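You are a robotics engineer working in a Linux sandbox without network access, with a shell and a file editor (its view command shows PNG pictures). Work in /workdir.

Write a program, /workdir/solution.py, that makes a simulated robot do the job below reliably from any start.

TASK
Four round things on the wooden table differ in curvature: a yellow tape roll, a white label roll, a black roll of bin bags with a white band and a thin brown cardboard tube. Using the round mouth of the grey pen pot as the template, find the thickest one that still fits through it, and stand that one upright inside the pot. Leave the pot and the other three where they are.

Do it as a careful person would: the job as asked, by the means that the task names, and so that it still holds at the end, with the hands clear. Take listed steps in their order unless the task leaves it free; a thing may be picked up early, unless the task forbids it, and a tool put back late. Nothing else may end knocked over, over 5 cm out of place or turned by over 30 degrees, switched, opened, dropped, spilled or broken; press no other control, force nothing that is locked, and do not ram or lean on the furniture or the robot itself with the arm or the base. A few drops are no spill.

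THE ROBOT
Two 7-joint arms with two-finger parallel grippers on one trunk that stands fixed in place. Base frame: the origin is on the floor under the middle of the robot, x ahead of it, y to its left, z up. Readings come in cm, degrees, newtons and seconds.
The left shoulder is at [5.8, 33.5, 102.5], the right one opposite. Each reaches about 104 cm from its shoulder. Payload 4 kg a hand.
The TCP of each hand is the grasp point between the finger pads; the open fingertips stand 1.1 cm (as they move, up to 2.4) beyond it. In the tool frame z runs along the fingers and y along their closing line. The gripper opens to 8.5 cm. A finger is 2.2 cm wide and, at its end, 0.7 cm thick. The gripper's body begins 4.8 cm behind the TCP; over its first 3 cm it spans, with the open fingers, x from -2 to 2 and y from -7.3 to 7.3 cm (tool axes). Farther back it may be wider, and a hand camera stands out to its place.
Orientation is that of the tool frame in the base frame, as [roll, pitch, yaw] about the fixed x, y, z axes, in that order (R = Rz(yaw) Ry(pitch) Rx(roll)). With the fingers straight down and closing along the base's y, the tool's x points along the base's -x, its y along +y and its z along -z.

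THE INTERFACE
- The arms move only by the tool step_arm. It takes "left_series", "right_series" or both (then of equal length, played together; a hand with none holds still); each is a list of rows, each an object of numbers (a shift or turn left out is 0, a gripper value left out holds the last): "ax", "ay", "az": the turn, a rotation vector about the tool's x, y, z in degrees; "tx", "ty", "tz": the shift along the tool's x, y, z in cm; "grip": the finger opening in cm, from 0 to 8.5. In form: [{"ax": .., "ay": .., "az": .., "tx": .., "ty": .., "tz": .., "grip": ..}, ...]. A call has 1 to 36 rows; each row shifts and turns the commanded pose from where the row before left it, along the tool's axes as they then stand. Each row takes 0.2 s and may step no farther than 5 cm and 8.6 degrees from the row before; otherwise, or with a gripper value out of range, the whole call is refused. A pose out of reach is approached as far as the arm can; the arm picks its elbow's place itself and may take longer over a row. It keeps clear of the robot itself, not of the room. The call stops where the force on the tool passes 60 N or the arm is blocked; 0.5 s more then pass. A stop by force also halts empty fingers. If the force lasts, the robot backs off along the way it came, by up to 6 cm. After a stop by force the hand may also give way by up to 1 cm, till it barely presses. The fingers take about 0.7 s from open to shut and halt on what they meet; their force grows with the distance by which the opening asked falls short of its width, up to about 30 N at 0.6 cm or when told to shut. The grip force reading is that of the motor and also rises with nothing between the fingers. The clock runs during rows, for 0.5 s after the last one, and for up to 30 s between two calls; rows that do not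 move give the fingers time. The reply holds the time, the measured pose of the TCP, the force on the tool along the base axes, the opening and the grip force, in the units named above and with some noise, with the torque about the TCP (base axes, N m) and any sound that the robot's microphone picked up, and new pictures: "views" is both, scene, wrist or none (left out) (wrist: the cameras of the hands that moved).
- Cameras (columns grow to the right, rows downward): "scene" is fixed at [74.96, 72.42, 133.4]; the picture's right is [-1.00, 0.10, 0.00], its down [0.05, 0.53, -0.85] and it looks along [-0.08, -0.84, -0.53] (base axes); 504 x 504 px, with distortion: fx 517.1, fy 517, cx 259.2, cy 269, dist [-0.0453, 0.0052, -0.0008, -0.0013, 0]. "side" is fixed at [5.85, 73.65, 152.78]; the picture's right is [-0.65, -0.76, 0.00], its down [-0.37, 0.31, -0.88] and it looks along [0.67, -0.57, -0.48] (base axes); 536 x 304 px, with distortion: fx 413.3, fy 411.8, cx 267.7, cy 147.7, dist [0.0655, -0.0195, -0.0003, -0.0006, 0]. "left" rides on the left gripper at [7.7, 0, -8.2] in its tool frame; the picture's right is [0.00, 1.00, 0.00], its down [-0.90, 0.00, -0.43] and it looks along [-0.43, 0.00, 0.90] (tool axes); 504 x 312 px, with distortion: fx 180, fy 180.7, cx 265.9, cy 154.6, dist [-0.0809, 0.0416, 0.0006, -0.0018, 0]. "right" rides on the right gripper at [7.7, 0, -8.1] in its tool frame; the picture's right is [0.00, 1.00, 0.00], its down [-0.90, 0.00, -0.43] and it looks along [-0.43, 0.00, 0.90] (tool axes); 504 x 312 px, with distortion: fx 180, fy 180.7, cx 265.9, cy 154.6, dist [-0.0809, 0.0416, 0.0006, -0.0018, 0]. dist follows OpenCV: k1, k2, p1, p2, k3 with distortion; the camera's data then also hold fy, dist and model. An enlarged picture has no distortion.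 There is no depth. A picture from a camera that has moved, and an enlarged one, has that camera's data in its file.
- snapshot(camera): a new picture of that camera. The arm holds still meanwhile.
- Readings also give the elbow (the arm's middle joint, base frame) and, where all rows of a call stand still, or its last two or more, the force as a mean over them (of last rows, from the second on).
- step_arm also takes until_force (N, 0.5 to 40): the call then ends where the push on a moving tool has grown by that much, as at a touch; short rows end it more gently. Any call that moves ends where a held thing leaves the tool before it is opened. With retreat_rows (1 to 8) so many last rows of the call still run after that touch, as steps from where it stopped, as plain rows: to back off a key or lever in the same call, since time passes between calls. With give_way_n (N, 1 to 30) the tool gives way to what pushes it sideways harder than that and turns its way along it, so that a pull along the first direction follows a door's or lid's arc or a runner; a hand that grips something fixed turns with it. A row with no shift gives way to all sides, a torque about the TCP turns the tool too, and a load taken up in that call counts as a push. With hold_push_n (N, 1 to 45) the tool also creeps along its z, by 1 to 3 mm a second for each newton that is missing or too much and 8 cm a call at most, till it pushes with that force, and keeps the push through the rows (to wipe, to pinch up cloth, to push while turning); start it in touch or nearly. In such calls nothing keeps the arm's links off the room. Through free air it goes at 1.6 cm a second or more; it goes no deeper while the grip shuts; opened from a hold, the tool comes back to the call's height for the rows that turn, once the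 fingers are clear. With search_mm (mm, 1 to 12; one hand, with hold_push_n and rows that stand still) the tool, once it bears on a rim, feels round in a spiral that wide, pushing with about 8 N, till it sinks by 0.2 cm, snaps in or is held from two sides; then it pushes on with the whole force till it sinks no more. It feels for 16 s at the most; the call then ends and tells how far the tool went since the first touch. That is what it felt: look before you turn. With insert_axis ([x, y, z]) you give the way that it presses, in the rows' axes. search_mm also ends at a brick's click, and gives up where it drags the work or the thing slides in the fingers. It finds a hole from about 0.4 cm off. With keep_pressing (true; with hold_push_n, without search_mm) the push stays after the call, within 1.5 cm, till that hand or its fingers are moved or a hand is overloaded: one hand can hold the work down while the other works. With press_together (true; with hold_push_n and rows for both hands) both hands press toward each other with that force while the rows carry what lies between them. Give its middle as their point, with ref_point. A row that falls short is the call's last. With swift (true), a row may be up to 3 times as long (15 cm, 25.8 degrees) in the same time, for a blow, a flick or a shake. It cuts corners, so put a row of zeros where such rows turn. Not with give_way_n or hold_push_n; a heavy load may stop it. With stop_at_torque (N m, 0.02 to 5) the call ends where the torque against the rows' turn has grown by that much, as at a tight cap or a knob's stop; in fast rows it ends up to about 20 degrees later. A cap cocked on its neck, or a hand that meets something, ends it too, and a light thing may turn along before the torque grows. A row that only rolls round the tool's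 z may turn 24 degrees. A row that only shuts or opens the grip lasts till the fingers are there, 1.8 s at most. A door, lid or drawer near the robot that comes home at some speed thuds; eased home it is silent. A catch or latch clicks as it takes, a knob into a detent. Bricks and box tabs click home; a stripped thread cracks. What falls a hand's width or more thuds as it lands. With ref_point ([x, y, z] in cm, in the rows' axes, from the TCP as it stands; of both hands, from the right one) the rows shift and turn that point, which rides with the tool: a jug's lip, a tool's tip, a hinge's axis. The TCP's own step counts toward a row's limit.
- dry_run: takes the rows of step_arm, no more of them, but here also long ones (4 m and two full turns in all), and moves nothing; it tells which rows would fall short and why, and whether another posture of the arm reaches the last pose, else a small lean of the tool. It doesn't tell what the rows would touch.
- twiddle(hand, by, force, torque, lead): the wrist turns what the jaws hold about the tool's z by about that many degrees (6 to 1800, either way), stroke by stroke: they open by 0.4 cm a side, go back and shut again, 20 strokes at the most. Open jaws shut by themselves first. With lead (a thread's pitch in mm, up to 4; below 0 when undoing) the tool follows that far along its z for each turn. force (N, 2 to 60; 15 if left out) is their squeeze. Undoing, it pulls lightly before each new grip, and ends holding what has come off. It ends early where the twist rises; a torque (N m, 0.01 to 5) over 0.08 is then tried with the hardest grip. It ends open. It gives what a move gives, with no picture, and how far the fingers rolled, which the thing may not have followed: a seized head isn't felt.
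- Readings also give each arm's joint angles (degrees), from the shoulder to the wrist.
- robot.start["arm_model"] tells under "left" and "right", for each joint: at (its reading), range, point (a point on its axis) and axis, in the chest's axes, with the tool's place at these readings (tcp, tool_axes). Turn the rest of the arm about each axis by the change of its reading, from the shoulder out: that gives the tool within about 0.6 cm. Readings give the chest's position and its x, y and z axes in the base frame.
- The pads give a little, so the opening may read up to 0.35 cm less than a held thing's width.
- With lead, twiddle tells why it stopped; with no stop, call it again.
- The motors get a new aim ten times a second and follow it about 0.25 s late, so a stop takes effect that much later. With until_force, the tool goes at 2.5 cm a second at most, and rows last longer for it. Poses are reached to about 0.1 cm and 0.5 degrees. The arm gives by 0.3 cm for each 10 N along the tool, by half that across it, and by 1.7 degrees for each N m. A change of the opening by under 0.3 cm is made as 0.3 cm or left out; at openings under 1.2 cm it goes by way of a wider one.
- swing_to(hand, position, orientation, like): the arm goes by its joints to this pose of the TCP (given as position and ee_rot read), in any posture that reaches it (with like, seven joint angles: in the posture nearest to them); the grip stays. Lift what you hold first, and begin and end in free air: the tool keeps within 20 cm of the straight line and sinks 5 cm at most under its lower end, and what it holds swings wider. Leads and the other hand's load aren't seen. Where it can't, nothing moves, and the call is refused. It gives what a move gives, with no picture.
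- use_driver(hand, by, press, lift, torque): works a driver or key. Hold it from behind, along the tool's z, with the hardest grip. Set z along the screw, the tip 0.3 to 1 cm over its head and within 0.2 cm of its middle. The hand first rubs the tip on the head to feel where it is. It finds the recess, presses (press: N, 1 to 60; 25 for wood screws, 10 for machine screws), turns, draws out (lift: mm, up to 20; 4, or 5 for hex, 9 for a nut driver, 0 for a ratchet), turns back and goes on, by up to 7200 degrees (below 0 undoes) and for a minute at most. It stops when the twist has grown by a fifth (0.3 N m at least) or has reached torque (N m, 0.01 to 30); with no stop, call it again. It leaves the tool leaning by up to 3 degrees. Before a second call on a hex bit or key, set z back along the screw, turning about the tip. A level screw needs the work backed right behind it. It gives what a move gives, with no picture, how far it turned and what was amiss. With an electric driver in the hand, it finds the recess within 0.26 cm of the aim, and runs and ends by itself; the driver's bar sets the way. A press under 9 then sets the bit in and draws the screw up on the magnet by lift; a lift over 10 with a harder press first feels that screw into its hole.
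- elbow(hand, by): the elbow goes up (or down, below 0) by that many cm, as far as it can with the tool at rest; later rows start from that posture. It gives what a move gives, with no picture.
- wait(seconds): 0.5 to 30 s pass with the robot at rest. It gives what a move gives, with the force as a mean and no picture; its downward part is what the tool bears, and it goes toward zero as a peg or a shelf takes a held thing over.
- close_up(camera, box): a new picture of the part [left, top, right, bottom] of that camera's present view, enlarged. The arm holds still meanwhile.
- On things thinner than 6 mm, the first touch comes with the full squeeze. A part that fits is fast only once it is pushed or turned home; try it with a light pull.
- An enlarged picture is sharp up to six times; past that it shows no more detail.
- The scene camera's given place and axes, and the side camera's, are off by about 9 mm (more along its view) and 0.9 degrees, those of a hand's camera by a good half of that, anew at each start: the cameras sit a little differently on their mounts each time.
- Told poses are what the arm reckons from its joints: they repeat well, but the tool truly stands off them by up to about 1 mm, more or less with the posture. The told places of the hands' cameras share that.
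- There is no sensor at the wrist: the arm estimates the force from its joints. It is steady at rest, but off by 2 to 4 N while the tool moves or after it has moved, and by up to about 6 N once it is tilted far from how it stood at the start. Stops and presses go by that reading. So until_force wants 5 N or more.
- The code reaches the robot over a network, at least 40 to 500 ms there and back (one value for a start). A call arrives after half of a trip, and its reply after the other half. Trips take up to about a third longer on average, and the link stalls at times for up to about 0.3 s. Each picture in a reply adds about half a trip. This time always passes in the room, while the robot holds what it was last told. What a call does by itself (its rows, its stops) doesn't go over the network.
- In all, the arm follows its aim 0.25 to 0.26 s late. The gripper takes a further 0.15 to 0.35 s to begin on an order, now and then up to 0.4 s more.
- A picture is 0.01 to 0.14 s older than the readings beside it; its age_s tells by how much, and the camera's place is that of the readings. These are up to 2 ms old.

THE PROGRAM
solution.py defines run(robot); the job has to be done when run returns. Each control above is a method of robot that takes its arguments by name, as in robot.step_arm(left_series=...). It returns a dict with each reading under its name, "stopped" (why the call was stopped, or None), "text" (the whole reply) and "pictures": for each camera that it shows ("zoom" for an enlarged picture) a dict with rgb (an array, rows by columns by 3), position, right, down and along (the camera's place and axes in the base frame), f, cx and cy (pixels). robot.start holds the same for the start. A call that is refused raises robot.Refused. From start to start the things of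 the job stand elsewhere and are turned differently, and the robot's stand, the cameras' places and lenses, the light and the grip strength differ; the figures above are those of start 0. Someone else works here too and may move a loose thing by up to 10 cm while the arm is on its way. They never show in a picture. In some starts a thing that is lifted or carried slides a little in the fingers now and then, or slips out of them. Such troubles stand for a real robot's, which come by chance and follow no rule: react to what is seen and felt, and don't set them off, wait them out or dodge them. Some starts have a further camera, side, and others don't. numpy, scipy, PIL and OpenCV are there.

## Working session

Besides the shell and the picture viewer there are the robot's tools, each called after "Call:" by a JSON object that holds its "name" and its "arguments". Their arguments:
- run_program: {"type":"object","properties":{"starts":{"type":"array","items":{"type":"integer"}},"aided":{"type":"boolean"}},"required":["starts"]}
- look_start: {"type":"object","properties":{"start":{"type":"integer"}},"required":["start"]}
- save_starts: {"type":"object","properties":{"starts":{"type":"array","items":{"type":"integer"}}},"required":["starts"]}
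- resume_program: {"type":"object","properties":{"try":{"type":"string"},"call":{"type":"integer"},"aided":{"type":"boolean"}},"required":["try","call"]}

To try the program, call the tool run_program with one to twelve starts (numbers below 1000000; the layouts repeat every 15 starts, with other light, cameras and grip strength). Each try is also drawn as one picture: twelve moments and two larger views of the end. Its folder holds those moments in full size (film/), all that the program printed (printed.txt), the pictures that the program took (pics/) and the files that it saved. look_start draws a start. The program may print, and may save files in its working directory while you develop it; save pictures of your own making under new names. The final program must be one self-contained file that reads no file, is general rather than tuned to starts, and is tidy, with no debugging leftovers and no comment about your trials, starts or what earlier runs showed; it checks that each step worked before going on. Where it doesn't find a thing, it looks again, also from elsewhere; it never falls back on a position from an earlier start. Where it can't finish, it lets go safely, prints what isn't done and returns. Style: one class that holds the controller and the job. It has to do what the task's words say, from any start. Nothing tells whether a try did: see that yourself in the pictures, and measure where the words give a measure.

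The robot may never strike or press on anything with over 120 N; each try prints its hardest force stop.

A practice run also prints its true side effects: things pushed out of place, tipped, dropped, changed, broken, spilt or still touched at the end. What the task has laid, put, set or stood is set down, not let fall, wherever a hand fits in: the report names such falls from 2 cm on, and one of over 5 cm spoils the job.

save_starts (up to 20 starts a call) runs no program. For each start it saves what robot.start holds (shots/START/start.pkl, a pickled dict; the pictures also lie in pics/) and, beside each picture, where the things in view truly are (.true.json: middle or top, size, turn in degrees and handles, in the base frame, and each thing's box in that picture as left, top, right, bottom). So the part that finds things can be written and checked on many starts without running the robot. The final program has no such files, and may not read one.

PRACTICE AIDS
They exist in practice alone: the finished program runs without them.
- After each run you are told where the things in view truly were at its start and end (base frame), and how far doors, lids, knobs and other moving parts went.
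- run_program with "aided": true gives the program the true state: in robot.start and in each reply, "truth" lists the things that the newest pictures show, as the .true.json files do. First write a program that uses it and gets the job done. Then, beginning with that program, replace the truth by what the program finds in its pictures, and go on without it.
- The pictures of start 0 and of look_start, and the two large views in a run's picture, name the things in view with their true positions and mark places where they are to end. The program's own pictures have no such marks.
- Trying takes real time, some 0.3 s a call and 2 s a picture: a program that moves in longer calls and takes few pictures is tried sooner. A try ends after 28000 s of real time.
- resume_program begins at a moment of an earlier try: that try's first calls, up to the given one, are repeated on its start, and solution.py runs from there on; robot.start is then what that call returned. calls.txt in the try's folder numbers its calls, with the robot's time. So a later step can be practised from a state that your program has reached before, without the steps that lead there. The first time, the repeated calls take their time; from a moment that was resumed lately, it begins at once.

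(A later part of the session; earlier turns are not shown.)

View /workdir/dev/t.png

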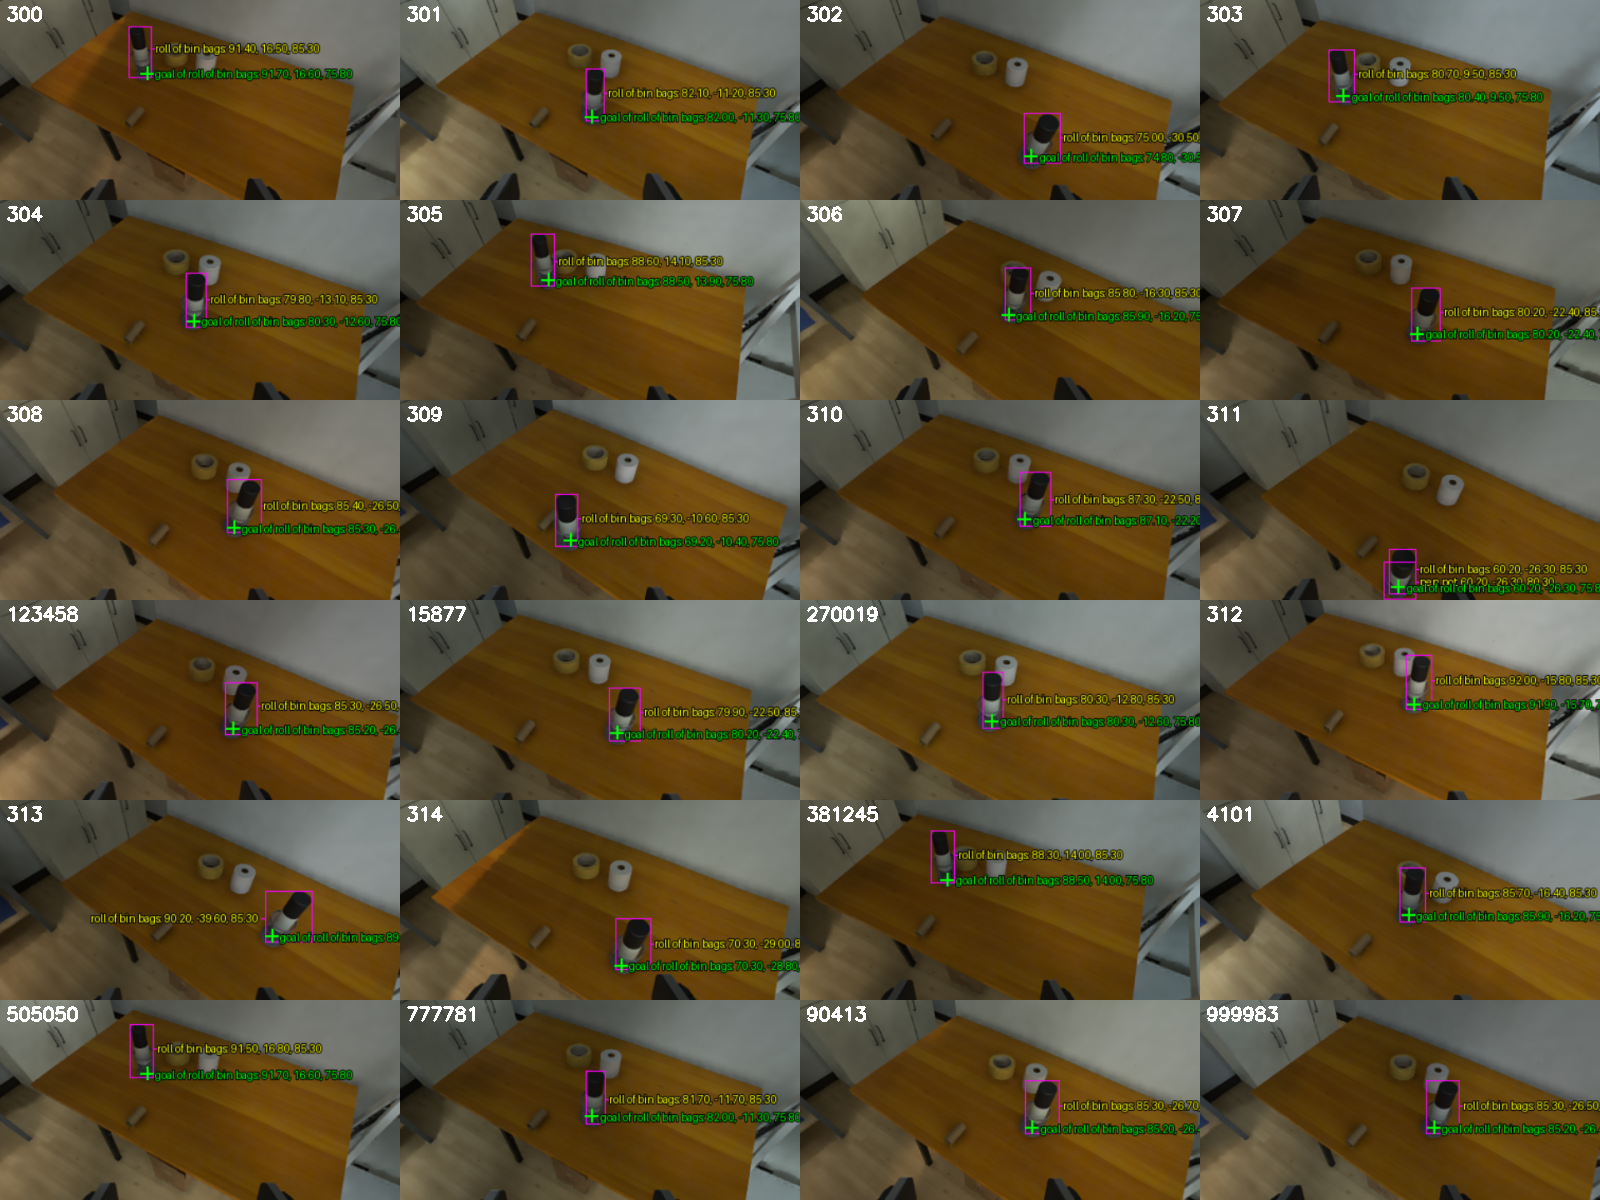

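Call:
{"name": "run_program", "arguments": {"starts": [600,601,602,603,604,605,606,607,609,610,611,612]}}

```text
start 600: the program ran to its end; ended at 112 s after 82 calls; force stops 0; side effects: none; picture: runs/023_start600/film.png
truly, at the start (base frame, cm): roll of bin bags middle [97.1, -4.0, 84.9], turned 26.0 degrees; pen pot top [91.7, 16.6, 75.8], turned 88.0 degrees; empty roll core middle [70.5, 5.1, 77.0], turned -88.0 degrees
truly, at the end (base frame, cm): roll of bin bags middle [91.9, 16.7, 85.3], turned 45.0 degrees; pen pot top [91.7, 16.6, 75.8], turned 88.0 degrees
The mouth is 7.6 cm wide; the roll of bin bags 5.1, the label roll 8.2, the tape roll 10.8, the cardboard tube 3.1.
The thickest that fits is the roll of bin bags.
Done: the roll of bin bags stands upright in the pot.

start 601: the program ran to its end; ended at 136 s after 87 calls; force stops 0; side effects: none; picture: runs/023_start601/film.png
truly, at the start (base frame, cm): roll of bin bags middle [68.8, 31.9, 84.9], turned -42.0 degrees; pen pot top [82.0, -11.3, 75.8], turned 46.0 degrees; empty roll core middle [70.2, 4.0, 77.0], turned -88.0 degrees
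truly, at the end (base frame, cm): roll of bin bags middle [82.1, -11.3, 85.3], turned -50.0 degrees; pen pot top [82.0, -11.3, 75.8], turned 46.0 degrees
The mouth is 7.5 cm wide; the roll of bin bags 5.2, the label roll 8.2, the tape roll 10.7, the cardboard tube 3.1.
The thickest that fits is the roll of bin bags.
Done: the roll of bin bags stands upright in the pot.

start 602: the program ran to its end; ended at 136 s after 89 calls; force stops 0; side effects: none; picture: runs/023_start602/film.png
truly, at the start (base frame, cm): roll of bin bags middle [92.3, 14.1, 84.9], turned 142.0 degrees; pen pot top [74.8, -30.5, 75.8], turned -40.0 degrees; empty roll core middle [67.6, 0.7, 77.0], turned -90.0 degrees; pen pot middle [74.8, -30.5, 80.3], turned -40.0 degrees
truly, at the end (base frame, cm): roll of bin bags middle [75.2, -30.4, 85.3], turned 102.0 degrees; pen pot top [74.8, -30.5, 75.8], turned -40.0 degrees
The mouth is 7.5 cm wide; the roll of bin bags 5.1, the label roll 8.2, the tape roll 10.8, the cardboard tube 3.1.
The thickest that fits is the roll of bin bags.
Done: the roll of bin bags stands upright in the pot.

start 603: the program ran to its end; ended at 175 s after 165 calls; force stops 0; side effects: none; picture: runs/023_start603/film.png
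truly, at the start (base frame, cm): roll of bin bags middle [76.9, 20.1, 84.9], turned 173.0 degrees; pen pot top [80.4, 9.5, 75.8], turned -174.0 degrees; empty roll core middle [62.8, 3.4, 77.0], turned -85.0 degrees; pen pot middle [80.4, 9.5, 80.3], turned -174.0 degrees
truly, at the end (base frame, cm): roll of bin bags middle [80.3, 9.4, 85.3], turned 172.0 degrees; pen pot top [80.4, 9.5, 75.8], turned -174.0 degrees
The mouth is 7.5 cm wide; the roll of bin bags 5.2, the label roll 8.2, the tape roll 10.8, the cardboard tube 3.1.
The thickest that fits is the roll of bin bags.
Setback: the roll has slid down in the fingers.
Setback: the roll slipped out of the fingers.
Done: the roll of bin bags stands upright in the pot.

start 604: the program ran to its end; ended at 523 s after 386 calls; force stops 0; side effects: none; picture: runs/023_start604/film.png
truly, at the start (base frame, cm): roll of bin bags middle [74.6, 34.0, 84.9], turned -80.0 degrees; pen pot top [80.3, -12.6, 75.8], turned 96.0 degrees; empty roll core middle [65.1, 1.2, 77.0], turned -87.0 degrees
truly, at the end (base frame, cm): roll of bin bags middle [80.2, -12.8, 85.3], turned 131.0 degrees; pen pot top [80.3, -12.6, 75.8], turned 96.0 degrees
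The mouth is 7.6 cm wide; the roll of bin bags 5.2, the label roll 8.3, the tape roll 10.9, the cardboard tube 3.0.
The thickest that fits is the roll of bin bags.
Setback: the roll has slid down in the fingers.
Setback: the roll slipped out of the fingers.
Setback: the roll slipped out of the fingers.
Setback: the roll slipped out of the fingers.
Setback: the roll slipped out of the fingers.
Setback: the roll has slid down in the fingers.
Setback: the roll has slid down in the fingers.
Done: the roll of bin bags stands upright in the pot.

start 605: the program ran to its end; ended at 112 s after 80 calls; force stops 0; side effects: none; picture: runs/023_start605/film.png
truly, at the start (base frame, cm): roll of bin bags middle [93.6, 31.7, 84.9], turned 121.0 degrees; pen pot top [88.5, 13.9, 75.8], turned -128.0 degrees; empty roll core middle [64.7, 5.4, 77.0], turned -85.0 degrees
truly, at the end (base frame, cm): roll of bin bags middle [88.5, 14.1, 85.3], turned 114.0 degrees; pen pot top [88.5, 13.9, 75.8], turned -128.0 degrees
The mouth is 7.5 cm wide; the roll of bin bags 5.1, the label roll 8.1, the tape roll 10.7, the cardboard tube 3.0.
The thickest that fits is the roll of bin bags.
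Done: the roll of bin bags stands upright in the pot.

start 606: the program ran to its end; ended at 84 s after 84 calls; force stops 0; side effects: none; picture: runs/023_start606/film.png
truly, at the start (base frame, cm): roll of bin bags middle [86.4, 0.5, 84.9], turned -95.0 degrees; pen pot top [85.9, -16.2, 75.8], turned 157.0 degrees; empty roll core middle [66.4, -9.7, 77.0], turned -95.0 degrees; pen pot middle [85.9, -16.2, 80.3], turned 157.0 degrees
truly, at the end (base frame, cm): roll of bin bags middle [86.0, -16.3, 85.3], turned -98.0 degrees; pen pot top [85.9, -16.2, 75.8], turned 157.0 degrees
The mouth is 7.6 cm wide; the roll of bin bags 5.1, the label roll 8.2, the tape roll 10.8, the cardboard tube 3.1.
The thickest that fits is the roll of bin bags.
Done: the roll of bin bags stands upright in the pot.

start 607: the program ran to its end; ended at 118 s after 88 calls; force stops 0; side effects: none; picture: runs/023_start607/film.png
truly, at the start (base frame, cm): roll of bin bags middle [84.8, 28.7, 84.9], turned 130.0 degrees; pen pot top [80.2, -22.4, 75.8], turned -166.0 degrees; empty roll core middle [63.7, 3.8, 77.0], turned -85.0 degrees
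truly, at the end (base frame, cm): roll of bin bags middle [80.3, -22.6, 85.3], turned 102.0 degrees; pen pot top [80.2, -22.4, 75.8], turned -166.0 degrees
The mouth is 7.6 cm wide; the roll of bin bags 5.2, the label roll 8.2, the tape roll 10.8, the cardboard tube 3.1.
The thickest that fits is the roll of bin bags.
Done: the roll of bin bags stands upright in the pot.

start 609: the program ran to its end; ended at 101 s after 79 calls; force stops 0; side effects: none; picture: runs/023_start609/film.png
truly, at the start (base frame, cm): roll of bin bags middle [91.1, -9.7, 84.9], turned 178.0 degrees; pen pot top [69.2, -10.5, 75.8], turned -166.0 degrees; pen pot middle [69.2, -10.5, 80.3], turned -166.0 degrees; empty roll core middle [71.2, -0.2, 77.0], turned -94.0 degrees
truly, at the end (base frame, cm): roll of bin bags middle [69.3, -10.5, 85.3], turned -170.0 degrees; pen pot top [69.2, -10.5, 75.8], turned -166.0 degrees
The mouth is 7.6 cm wide; the roll of bin bags 5.1, the label roll 8.2, the tape roll 10.8, the cardboard tube 3.1.
The thickest that fits is the roll of bin bags.
Done: the roll of bin bags stands upright in the pot.

start 610: the program ran to its end; ended at 99 s after 94 calls; force stops 0; side effects: none; picture: runs/023_start610/film.png
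truly, at the start (base frame, cm): roll of bin bags middle [70.5, 19.1, 84.9], turned 50.0 degrees; pen pot top [87.1, -22.2, 75.8], turned -90.0 degrees; empty roll core middle [68.8, 0.2, 77.0], turned -89.0 degrees; pen pot middle [87.1, -22.2, 80.3], turned -90.0 degrees
truly, at the end (base frame, cm): roll of bin bags middle [87.0, -22.3, 85.3], turned 26.0 degrees; pen pot top [87.1, -22.2, 75.8], turned -90.0 degrees
The mouth is 7.5 cm wide; the roll of bin bags 5.3, the label roll 8.2, the tape roll 10.8, the cardboard tube 3.0.
The thickest that fits is the roll of bin bags.
Done: the roll of bin bags stands upright in the pot.

start 611: the program ran to its end; ended at 129 s after 91 calls; force stops 0; side effects: none; picture: runs/023_start611/film.png
truly, at the start (base frame, cm): roll of bin bags middle [62.1, 5.7, 84.9], turned -93.0 degrees; pen pot top [60.2, -26.3, 75.8], turned -138.0 degrees; pen pot middle [60.2, -26.3, 80.3], turned -138.0 degrees; empty roll core middle [65.6, -11.5, 77.0], turned -96.0 degrees
truly, at the end (base frame, cm): roll of bin bags middle [60.2, -26.2, 85.3], turned -110.0 degrees; pen pot top [60.2, -26.3, 75.8], turned -139.0 degrees; pen pot middle [60.2, -26.3, 80.3], turned -139.0 degrees
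The mouth is 7.5 cm wide; the roll of bin bags 5.2, the label roll 8.2, the tape roll 10.7, the cardboard tube 3.0.
The thickest that fits is the roll of bin bags.
Done: the roll of bin bags stands upright in the pot.

start 612: the program ran to its end; ended at 105 s after 89 calls; force stops 0; side effects: none; picture: runs/023_start612/film.png
truly, at the start (base frame, cm): roll of bin bags middle [85.9, 11.8, 84.9], turned 27.0 degrees; pen pot top [91.9, -15.7, 75.8], turned 132.0 degrees; empty roll core middle [69.8, 4.3, 77.0], turned -86.0 degrees
truly, at the end (base frame, cm): roll of bin bags middle [91.9, -15.7, 85.3], turned 16.0 degrees; pen pot top [91.9, -15.7, 75.8], turned 132.0 degrees
The mouth is 7.6 cm wide; the roll of bin bags 5.1, the label roll 8.2, the tape roll 10.8, the cardboard tube 3.0.
The thickest that fits is the roll of bin bags.
Done: the roll of bin bags stands upright in the pot.
```

Call:
{"name": "run_program", "arguments": {"starts": [613,614,31502,31503,31504,31507,31509,31510,31511,31512,31513,31514]}}

```text
start 613: the program ran to its end; ended at 149 s after 92 calls; force stops 0; side effects: none; picture: runs/024_start613/film.png
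truly, at the start (base frame, cm): roll of bin bags middle [89.8, 14.8, 84.9], turned -163.0 degrees; pen pot top [89.7, -39.3, 75.8], turned 96.0 degrees; empty roll core middle [70.7, -5.9, 77.0], turned -96.0 degrees; pen pot middle [89.7, -39.3, 80.3], turned 96.0 degrees
truly, at the end (base frame, cm): roll of bin bags middle [89.7, -39.5, 85.3], turned 169.0 degrees; pen pot top [89.7, -39.3, 75.8], turned 96.0 degrees
The mouth is 7.6 cm wide; the roll of bin bags 5.2, the label roll 8.2, the tape roll 10.8, the cardboard tube 3.1.
The thickest that fits is the roll of bin bags.
Done: the roll of bin bags stands upright in the pot.

start 614: the program ran to its end; ended at 101 s after 81 calls; force stops 0; side effects: none; picture: runs/024_start614/film.png
truly, at the start (base frame, cm): roll of bin bags middle [76.6, -15.8, 84.9], turned 114.0 degrees; pen pot top [70.3, -28.8, 75.8], turned 48.0 degrees; pen pot middle [70.3, -28.8, 80.3], turned 48.0 degrees; empty roll core middle [63.0, -1.7, 77.0], turned -91.0 degrees
truly, at the end (base frame, cm): roll of bin bags middle [70.2, -28.8, 85.3], turned 112.0 degrees; pen pot top [70.3, -28.8, 75.8], turned 48.0 degrees
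The mouth is 7.6 cm wide; the roll of bin bags 5.2, the label roll 8.2, the tape roll 10.8, the cardboard tube 3.1.
The thickest that fits is the roll of bin bags.
Done: the roll of bin bags stands upright in the pot.

start 31502: the program ran to its end; ended at 144 s after 88 calls; force stops 0; side effects: none; picture: runs/024_start31502/film.png
truly, at the start (base frame, cm): roll of bin bags middle [92.3, 14.1, 84.9], turned 142.0 degrees; pen pot top [74.8, -30.5, 75.8], turned -40.0 degrees; pen pot middle [74.8, -30.5, 80.3], turned -40.0 degrees; empty roll core middle [67.6, 0.7, 77.0], turned -90.0 degrees
truly, at the end (base frame, cm): roll of bin bags middle [74.6, -30.6, 85.3], turned 102.0 degrees; pen pot top [74.8, -30.5, 75.8], turned -40.0 degrees
The mouth is 7.6 cm wide; the roll of bin bags 5.2, the label roll 8.2, the tape roll 10.8, the cardboard tube 3.1.
The thickest that fits is the roll of bin bags.
Done: the roll of bin bags stands upright in the pot.

start 31503: the program ran to its end; ended at 77 s after 79 calls; force stops 0; side effects: none; picture: runs/024_start31503/film.png
truly, at the start (base frame, cm): roll of bin bags middle [76.9, 20.1, 84.9], turned 173.0 degrees; pen pot top [80.4, 9.5, 75.8], turned -174.0 degrees; empty roll core middle [62.8, 3.4, 77.0], turned -85.0 degrees; pen pot middle [80.4, 9.5, 80.3], turned -174.0 degrees
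truly, at the end (base frame, cm): roll of bin bags middle [80.5, 9.5, 85.3], turned 172.0 degrees; pen pot top [80.4, 9.5, 75.8], turned -174.0 degrees
The mouth is 7.5 cm wide; the roll of bin bags 5.2, the label roll 8.2, the tape roll 10.7, the cardboard tube 3.0.
The thickest that fits is the roll of bin bags.
Done: the roll of bin bags stands upright in the pot.

start 31504: the program ran to its end; ended at 139 s after 87 calls; force stops 0; side effects: none; picture: runs/024_start31504/film.png
truly, at the start (base frame, cm): roll of bin bags middle [74.6, 33.9, 84.9], turned -80.0 degrees; pen pot top [80.3, -12.6, 75.8], turned 96.0 degrees; empty roll core middle [65.1, 1.2, 77.0], turned -87.0 degrees; pen pot middle [80.3, -12.6, 80.3], turned 96.0 degrees
truly, at the end (base frame, cm): roll of bin bags middle [80.3, -12.9, 85.3], turned -86.0 degrees; pen pot top [80.3, -12.6, 75.8], turned 96.0 degrees
The mouth is 7.6 cm wide; the roll of bin bags 5.2, the label roll 8.2, the tape roll 10.8, the cardboard tube 3.1.
The thickest that fits is the roll of bin bags.
Done: the roll of bin bags stands upright in the pot.

start 31507: the program ran to its end; ended at 101 s after 88 calls; force stops 0; side effects: none; picture: runs/024_start31507/film.png
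truly, at the start (base frame, cm): roll of bin bags middle [84.8, 28.7, 84.9], turned 130.0 degrees; pen pot top [80.2, -22.4, 75.8], turned -166.0 degrees; pen pot middle [80.2, -22.4, 80.3], turned -166.0 degrees; empty roll core middle [63.7, 3.8, 77.0], turned -85.0 degrees
truly, at the end (base frame, cm): roll of bin bags middle [80.1, -22.4, 85.3], turned 102.0 degrees; pen pot top [80.2, -22.4, 75.8], turned -166.0 degrees
The mouth is 7.6 cm wide; the roll of bin bags 5.1, the label roll 8.2, the tape roll 10.8, the cardboard tube 3.0.
The thickest that fits is the roll of bin bags.
Done: the roll of bin bags stands upright in the pot.

start 31509: the program ran to its end; ended at 137 s after 113 calls; force stops 0; side effects: none; picture: runs/024_start31509/film.png
truly, at the start (base frame, cm): roll of bin bags middle [91.1, -9.7, 84.9], turned 178.0 degrees; pen pot top [69.2, -10.4, 75.8], turned -166.0 degrees; empty roll core middle [71.2, -0.2, 77.0], turned -94.0 degrees; pen pot middle [69.2, -10.4, 80.3], turned -166.0 degrees
truly, at the end (base frame, cm): roll of bin bags middle [69.5, -10.4, 85.3], turned -167.0 degrees; pen pot top [69.2, -10.4, 75.8], turned -166.0 degrees
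The mouth is 7.5 cm wide; the roll of bin bags 5.1, the label roll 8.1, the tape roll 10.7, the cardboard tube 3.1.
The thickest that fits is the roll of bin bags.
Setback: the roll has slid down in the fingers.
Done: the roll of bin bags stands upright in the pot.

start 31510: the program ran to its end; ended at 233 s after 171 calls; force stops 0; side effects: none; picture: runs/024_start31510/film.png
truly, at the start (base frame, cm): roll of bin bags middle [70.5, 19.1, 84.9], turned 50.0 degrees; pen pot top [87.1, -22.2, 75.8], turned -90.0 degrees; empty roll core middle [68.8, 0.2, 77.0], turned -89.0 degrees; pen pot middle [87.1, -22.2, 80.3], turned -90.0 degrees
truly, at the end (base frame, cm): roll of bin bags middle [87.2, -22.4, 85.3], turned 26.0 degrees; pen pot top [87.1, -22.2, 75.8], turned -90.0 degrees
The mouth is 7.5 cm wide; the roll of bin bags 5.2, the label roll 8.1, the tape roll 10.7, the cardboard tube 3.1.
The thickest that fits is the roll of bin bags.
Setback: the roll has slid down in the fingers.
Setback: the roll has slid down in the fingers.
Done: the roll of bin bags stands upright in the pot.

start 31511: the program ran to its end; ended at 251 s after 201 calls; force stops 0; side effects: none; picture: runs/024_start31511/film.png
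truly, at the start (base frame, cm): roll of bin bags middle [62.1, 5.7, 84.9], turned -93.0 degrees; pen pot top [60.2, -26.3, 75.8], turned -138.0 degrees; pen pot middle [60.2, -26.3, 80.3], turned -138.0 degrees; empty roll core middle [65.6, -11.5, 77.0], turned -96.0 degrees
truly, at the end (base frame, cm): roll of bin bags middle [60.1, -26.2, 85.3], turned -54.0 degrees; pen pot top [60.2, -26.3, 75.8], turned -138.0 degrees; pen pot middle [60.2, -26.3, 80.3], turned -138.0 degrees
The mouth is 7.6 cm wide; the roll of bin bags 5.2, the label roll 8.3, the tape roll 10.8, the cardboard tube 3.1.
The thickest that fits is the roll of bin bags.
Setback: the roll has slid down in the fingers.
Setback: the roll has slid down in the fingers.
Setback: the roll slipped out of the fingers.
Done: the roll of bin bags stands upright in the pot.

start 31512: the program ran to its end; ended at 144 s after 128 calls; force stops 0; side effects: none; picture: runs/024_start31512/film.png
truly, at the start (base frame, cm): roll of bin bags middle [85.9, 11.8, 84.9], turned 27.0 degrees; pen pot top [91.9, -15.7, 75.8], turned 132.0 degrees; empty roll core middle [69.8, 4.3, 77.0], turned -86.0 degrees
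truly, at the end (base frame, cm): roll of bin bags middle [91.8, -15.8, 85.3], turned 10.0 degrees; pen pot top [91.9, -15.7, 75.8], turned 132.0 degrees
The mouth is 7.6 cm wide; the roll of bin bags 5.2, the label roll 8.3, the tape roll 10.8, the cardboard tube 3.1.
The thickest that fits is the roll of bin bags.
Setback: the roll has slid down in the fingers.
Done: the roll of bin bags stands upright in the pot.

start 31513: the program ran to its end; ended at 114 s after 90 calls; force stops 0; side effects: none; picture: runs/024_start31513/film.png
truly, at the start (base frame, cm): roll of bin bags middle [89.8, 14.8, 84.9], turned -163.0 degrees; pen pot top [89.7, -39.3, 75.8], turned 96.0 degrees; empty roll core middle [70.7, -5.9, 77.0], turned -96.0 degrees
truly, at the end (base frame, cm): roll of bin bags middle [89.8, -39.4, 85.3], turned 153.0 degrees; pen pot top [89.7, -39.3, 75.8], turned 96.0 degrees
The mouth is 7.6 cm wide; the roll of bin bags 5.2, the label roll 8.2, the tape roll 10.8, the cardboard tube 3.1.
The thickest that fits is the roll of bin bags.
Done: the roll of bin bags stands upright in the pot.

start 31514: the program ran to its end; ended at 300 s after 182 calls; force stops 0; side effects: none; picture: runs/024_start31514/film.png
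truly, at the start (base frame, cm): roll of bin bags middle [76.6, -15.8, 84.9], turned 114.0 degrees; pen pot top [70.3, -28.8, 75.8], turned 48.0 degrees; empty roll core middle [63.0, -1.7, 77.0], turned -91.0 degrees; pen pot middle [70.3, -28.8, 80.3], turned 48.0 degrees
truly, at the end (base frame, cm): roll of bin bags middle [70.4, -28.6, 85.3], turned 105.0 degrees; pen pot top [70.3, -28.8, 75.8], turned 48.0 degrees
The mouth is 7.5 cm wide; the roll of bin bags 5.1, the label roll 8.1, the tape roll 10.7, the cardboard tube 3.0.
The thickest that fits is the roll of bin bags.
Setback: the roll has slid down in the fingers.
Setback: the roll has slid down in the fingers.
Setback: the roll has slid down in the fingers.
Done: the roll of bin bags stands upright in the pot.
```

```bash
cd /workdir && for r in 023_start603 023_start604 024_start31511; do echo "== $r"; grep -nE "left the tool|stopped" runs/$r/calls.txt | cut -c1-190; echo ...; grep -vE "snapshot|close_up" runs/$r/calls.txt | tail -9 | cut -c1-190; done; echo; grep -c Setback runs/02[1-4]_*/printed.txt | grep -v ':0'; grep -c "slid down" runs/02[1-4]_*/printed.txt | grep -vc ':0'; cat runs/02[1-4]_*/printed.txt | grep -c "slipped out"; cmp solution.py runs/024_start613/solution.py && echo same
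```

```text
== 023_start603
...
134 135.9 s step_arm
138 139.1 s step_arm
143 142.5 s step_arm
147 144.2 s step_arm
151 151.4 s step_arm
154 153.2 s step_arm
155 155.8 s step_arm
156 158.2 s step_arm
157 164.7 s swing_to
== 023_start604
...
354 492.4 s step_arm
355 493.9 s step_arm
361 497.3 s step_arm
368 500.9 s step_arm
372 508.2 s step_arm
375 509.9 s step_arm
376 512.5 s step_arm
377 515.1 s step_arm
378 521.5 s swing_to
== 024_start31511
...
170 207.0 s step_arm
174 209.9 s step_arm
178 212.9 s step_arm
183 216.0 s step_arm
187 223.1 s step_arm
190 227.5 s step_arm
191 230.1 s step_arm
192 232.2 s step_arm
193 241.4 s swing_to

runs/021_start302/printed.txt:2
runs/022_start312/printed.txt:1
runs/023_start603/printed.txt:2
runs/023_start604/printed.txt:7
runs/024_start31509/printed.txt:1
runs/024_start31510/printed.txt:2
runs/024_start31511/printed.txt:3
runs/024_start31512/printed.txt:1
runs/024_start31514/printed.txt:3
9
6
same
```

```bash
cd /workdir && python3 - <<'E'
import cv2,glob,numpy as np
rows=[]
for r in ('023_start603','023_start604','024_start31511'):
    ims=[]
    for f in sorted(glob.glob(f'runs/{r}/film/*.png')):
        im=cv2.resize(cv2.imread(f),(270,270),interpolation=cv2.INTER_AREA)
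        cv2.putText(im,r[9:]+' '+f.split('_')[-1][:-4],(4,16),0,0.5,(255,255,255),1); ims.append(im)
    rows+= [np.hstack(ims[:6]),np.hstack(ims[6:12])]
cv2.imwrite('dev/t.png',np.vstack(rows))
E
```

```text
(no output)
```

View /workdir/dev/t.png

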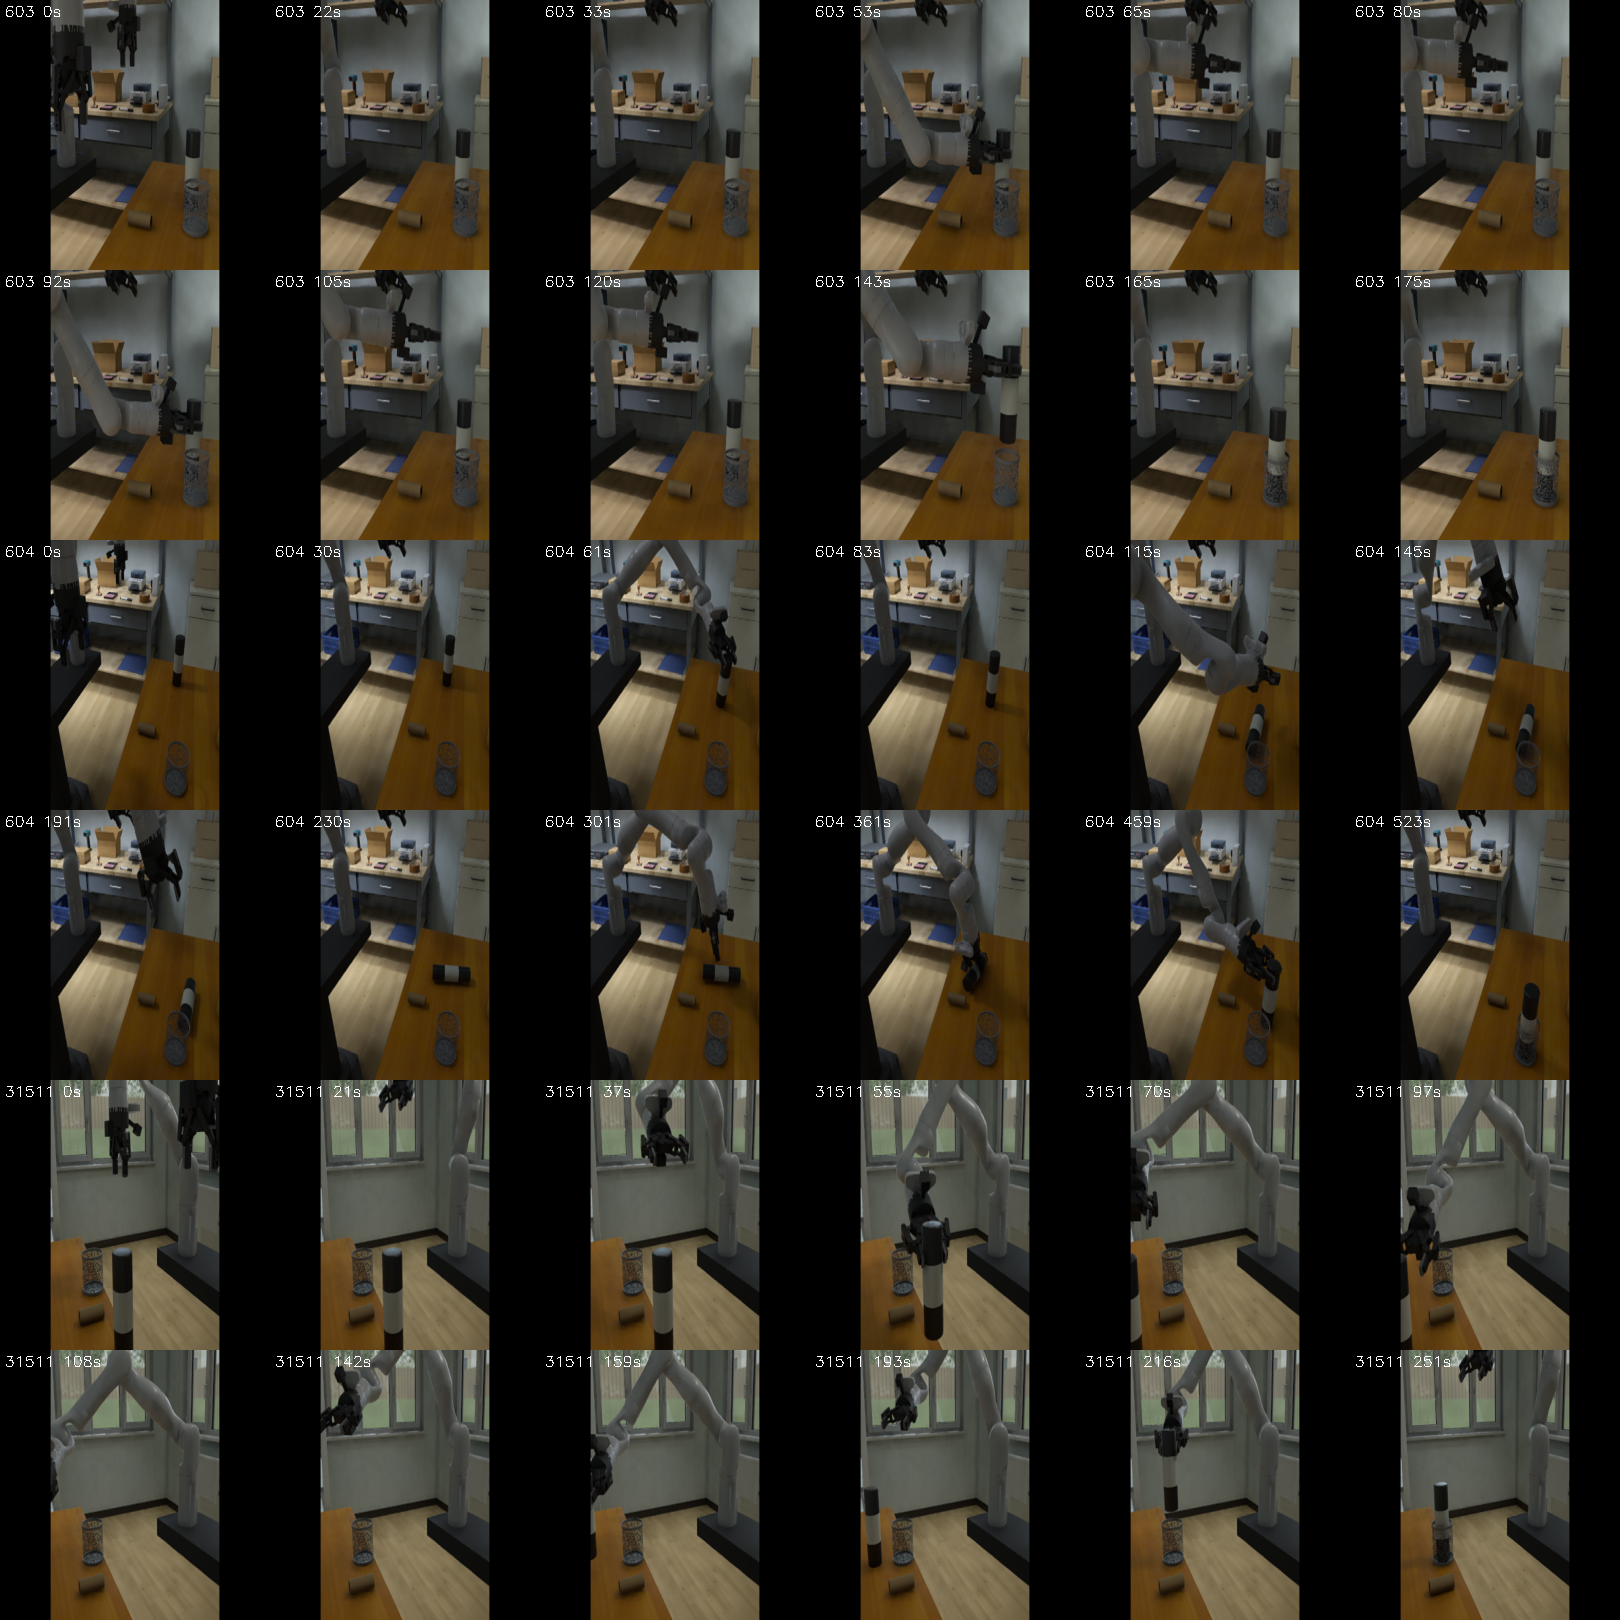

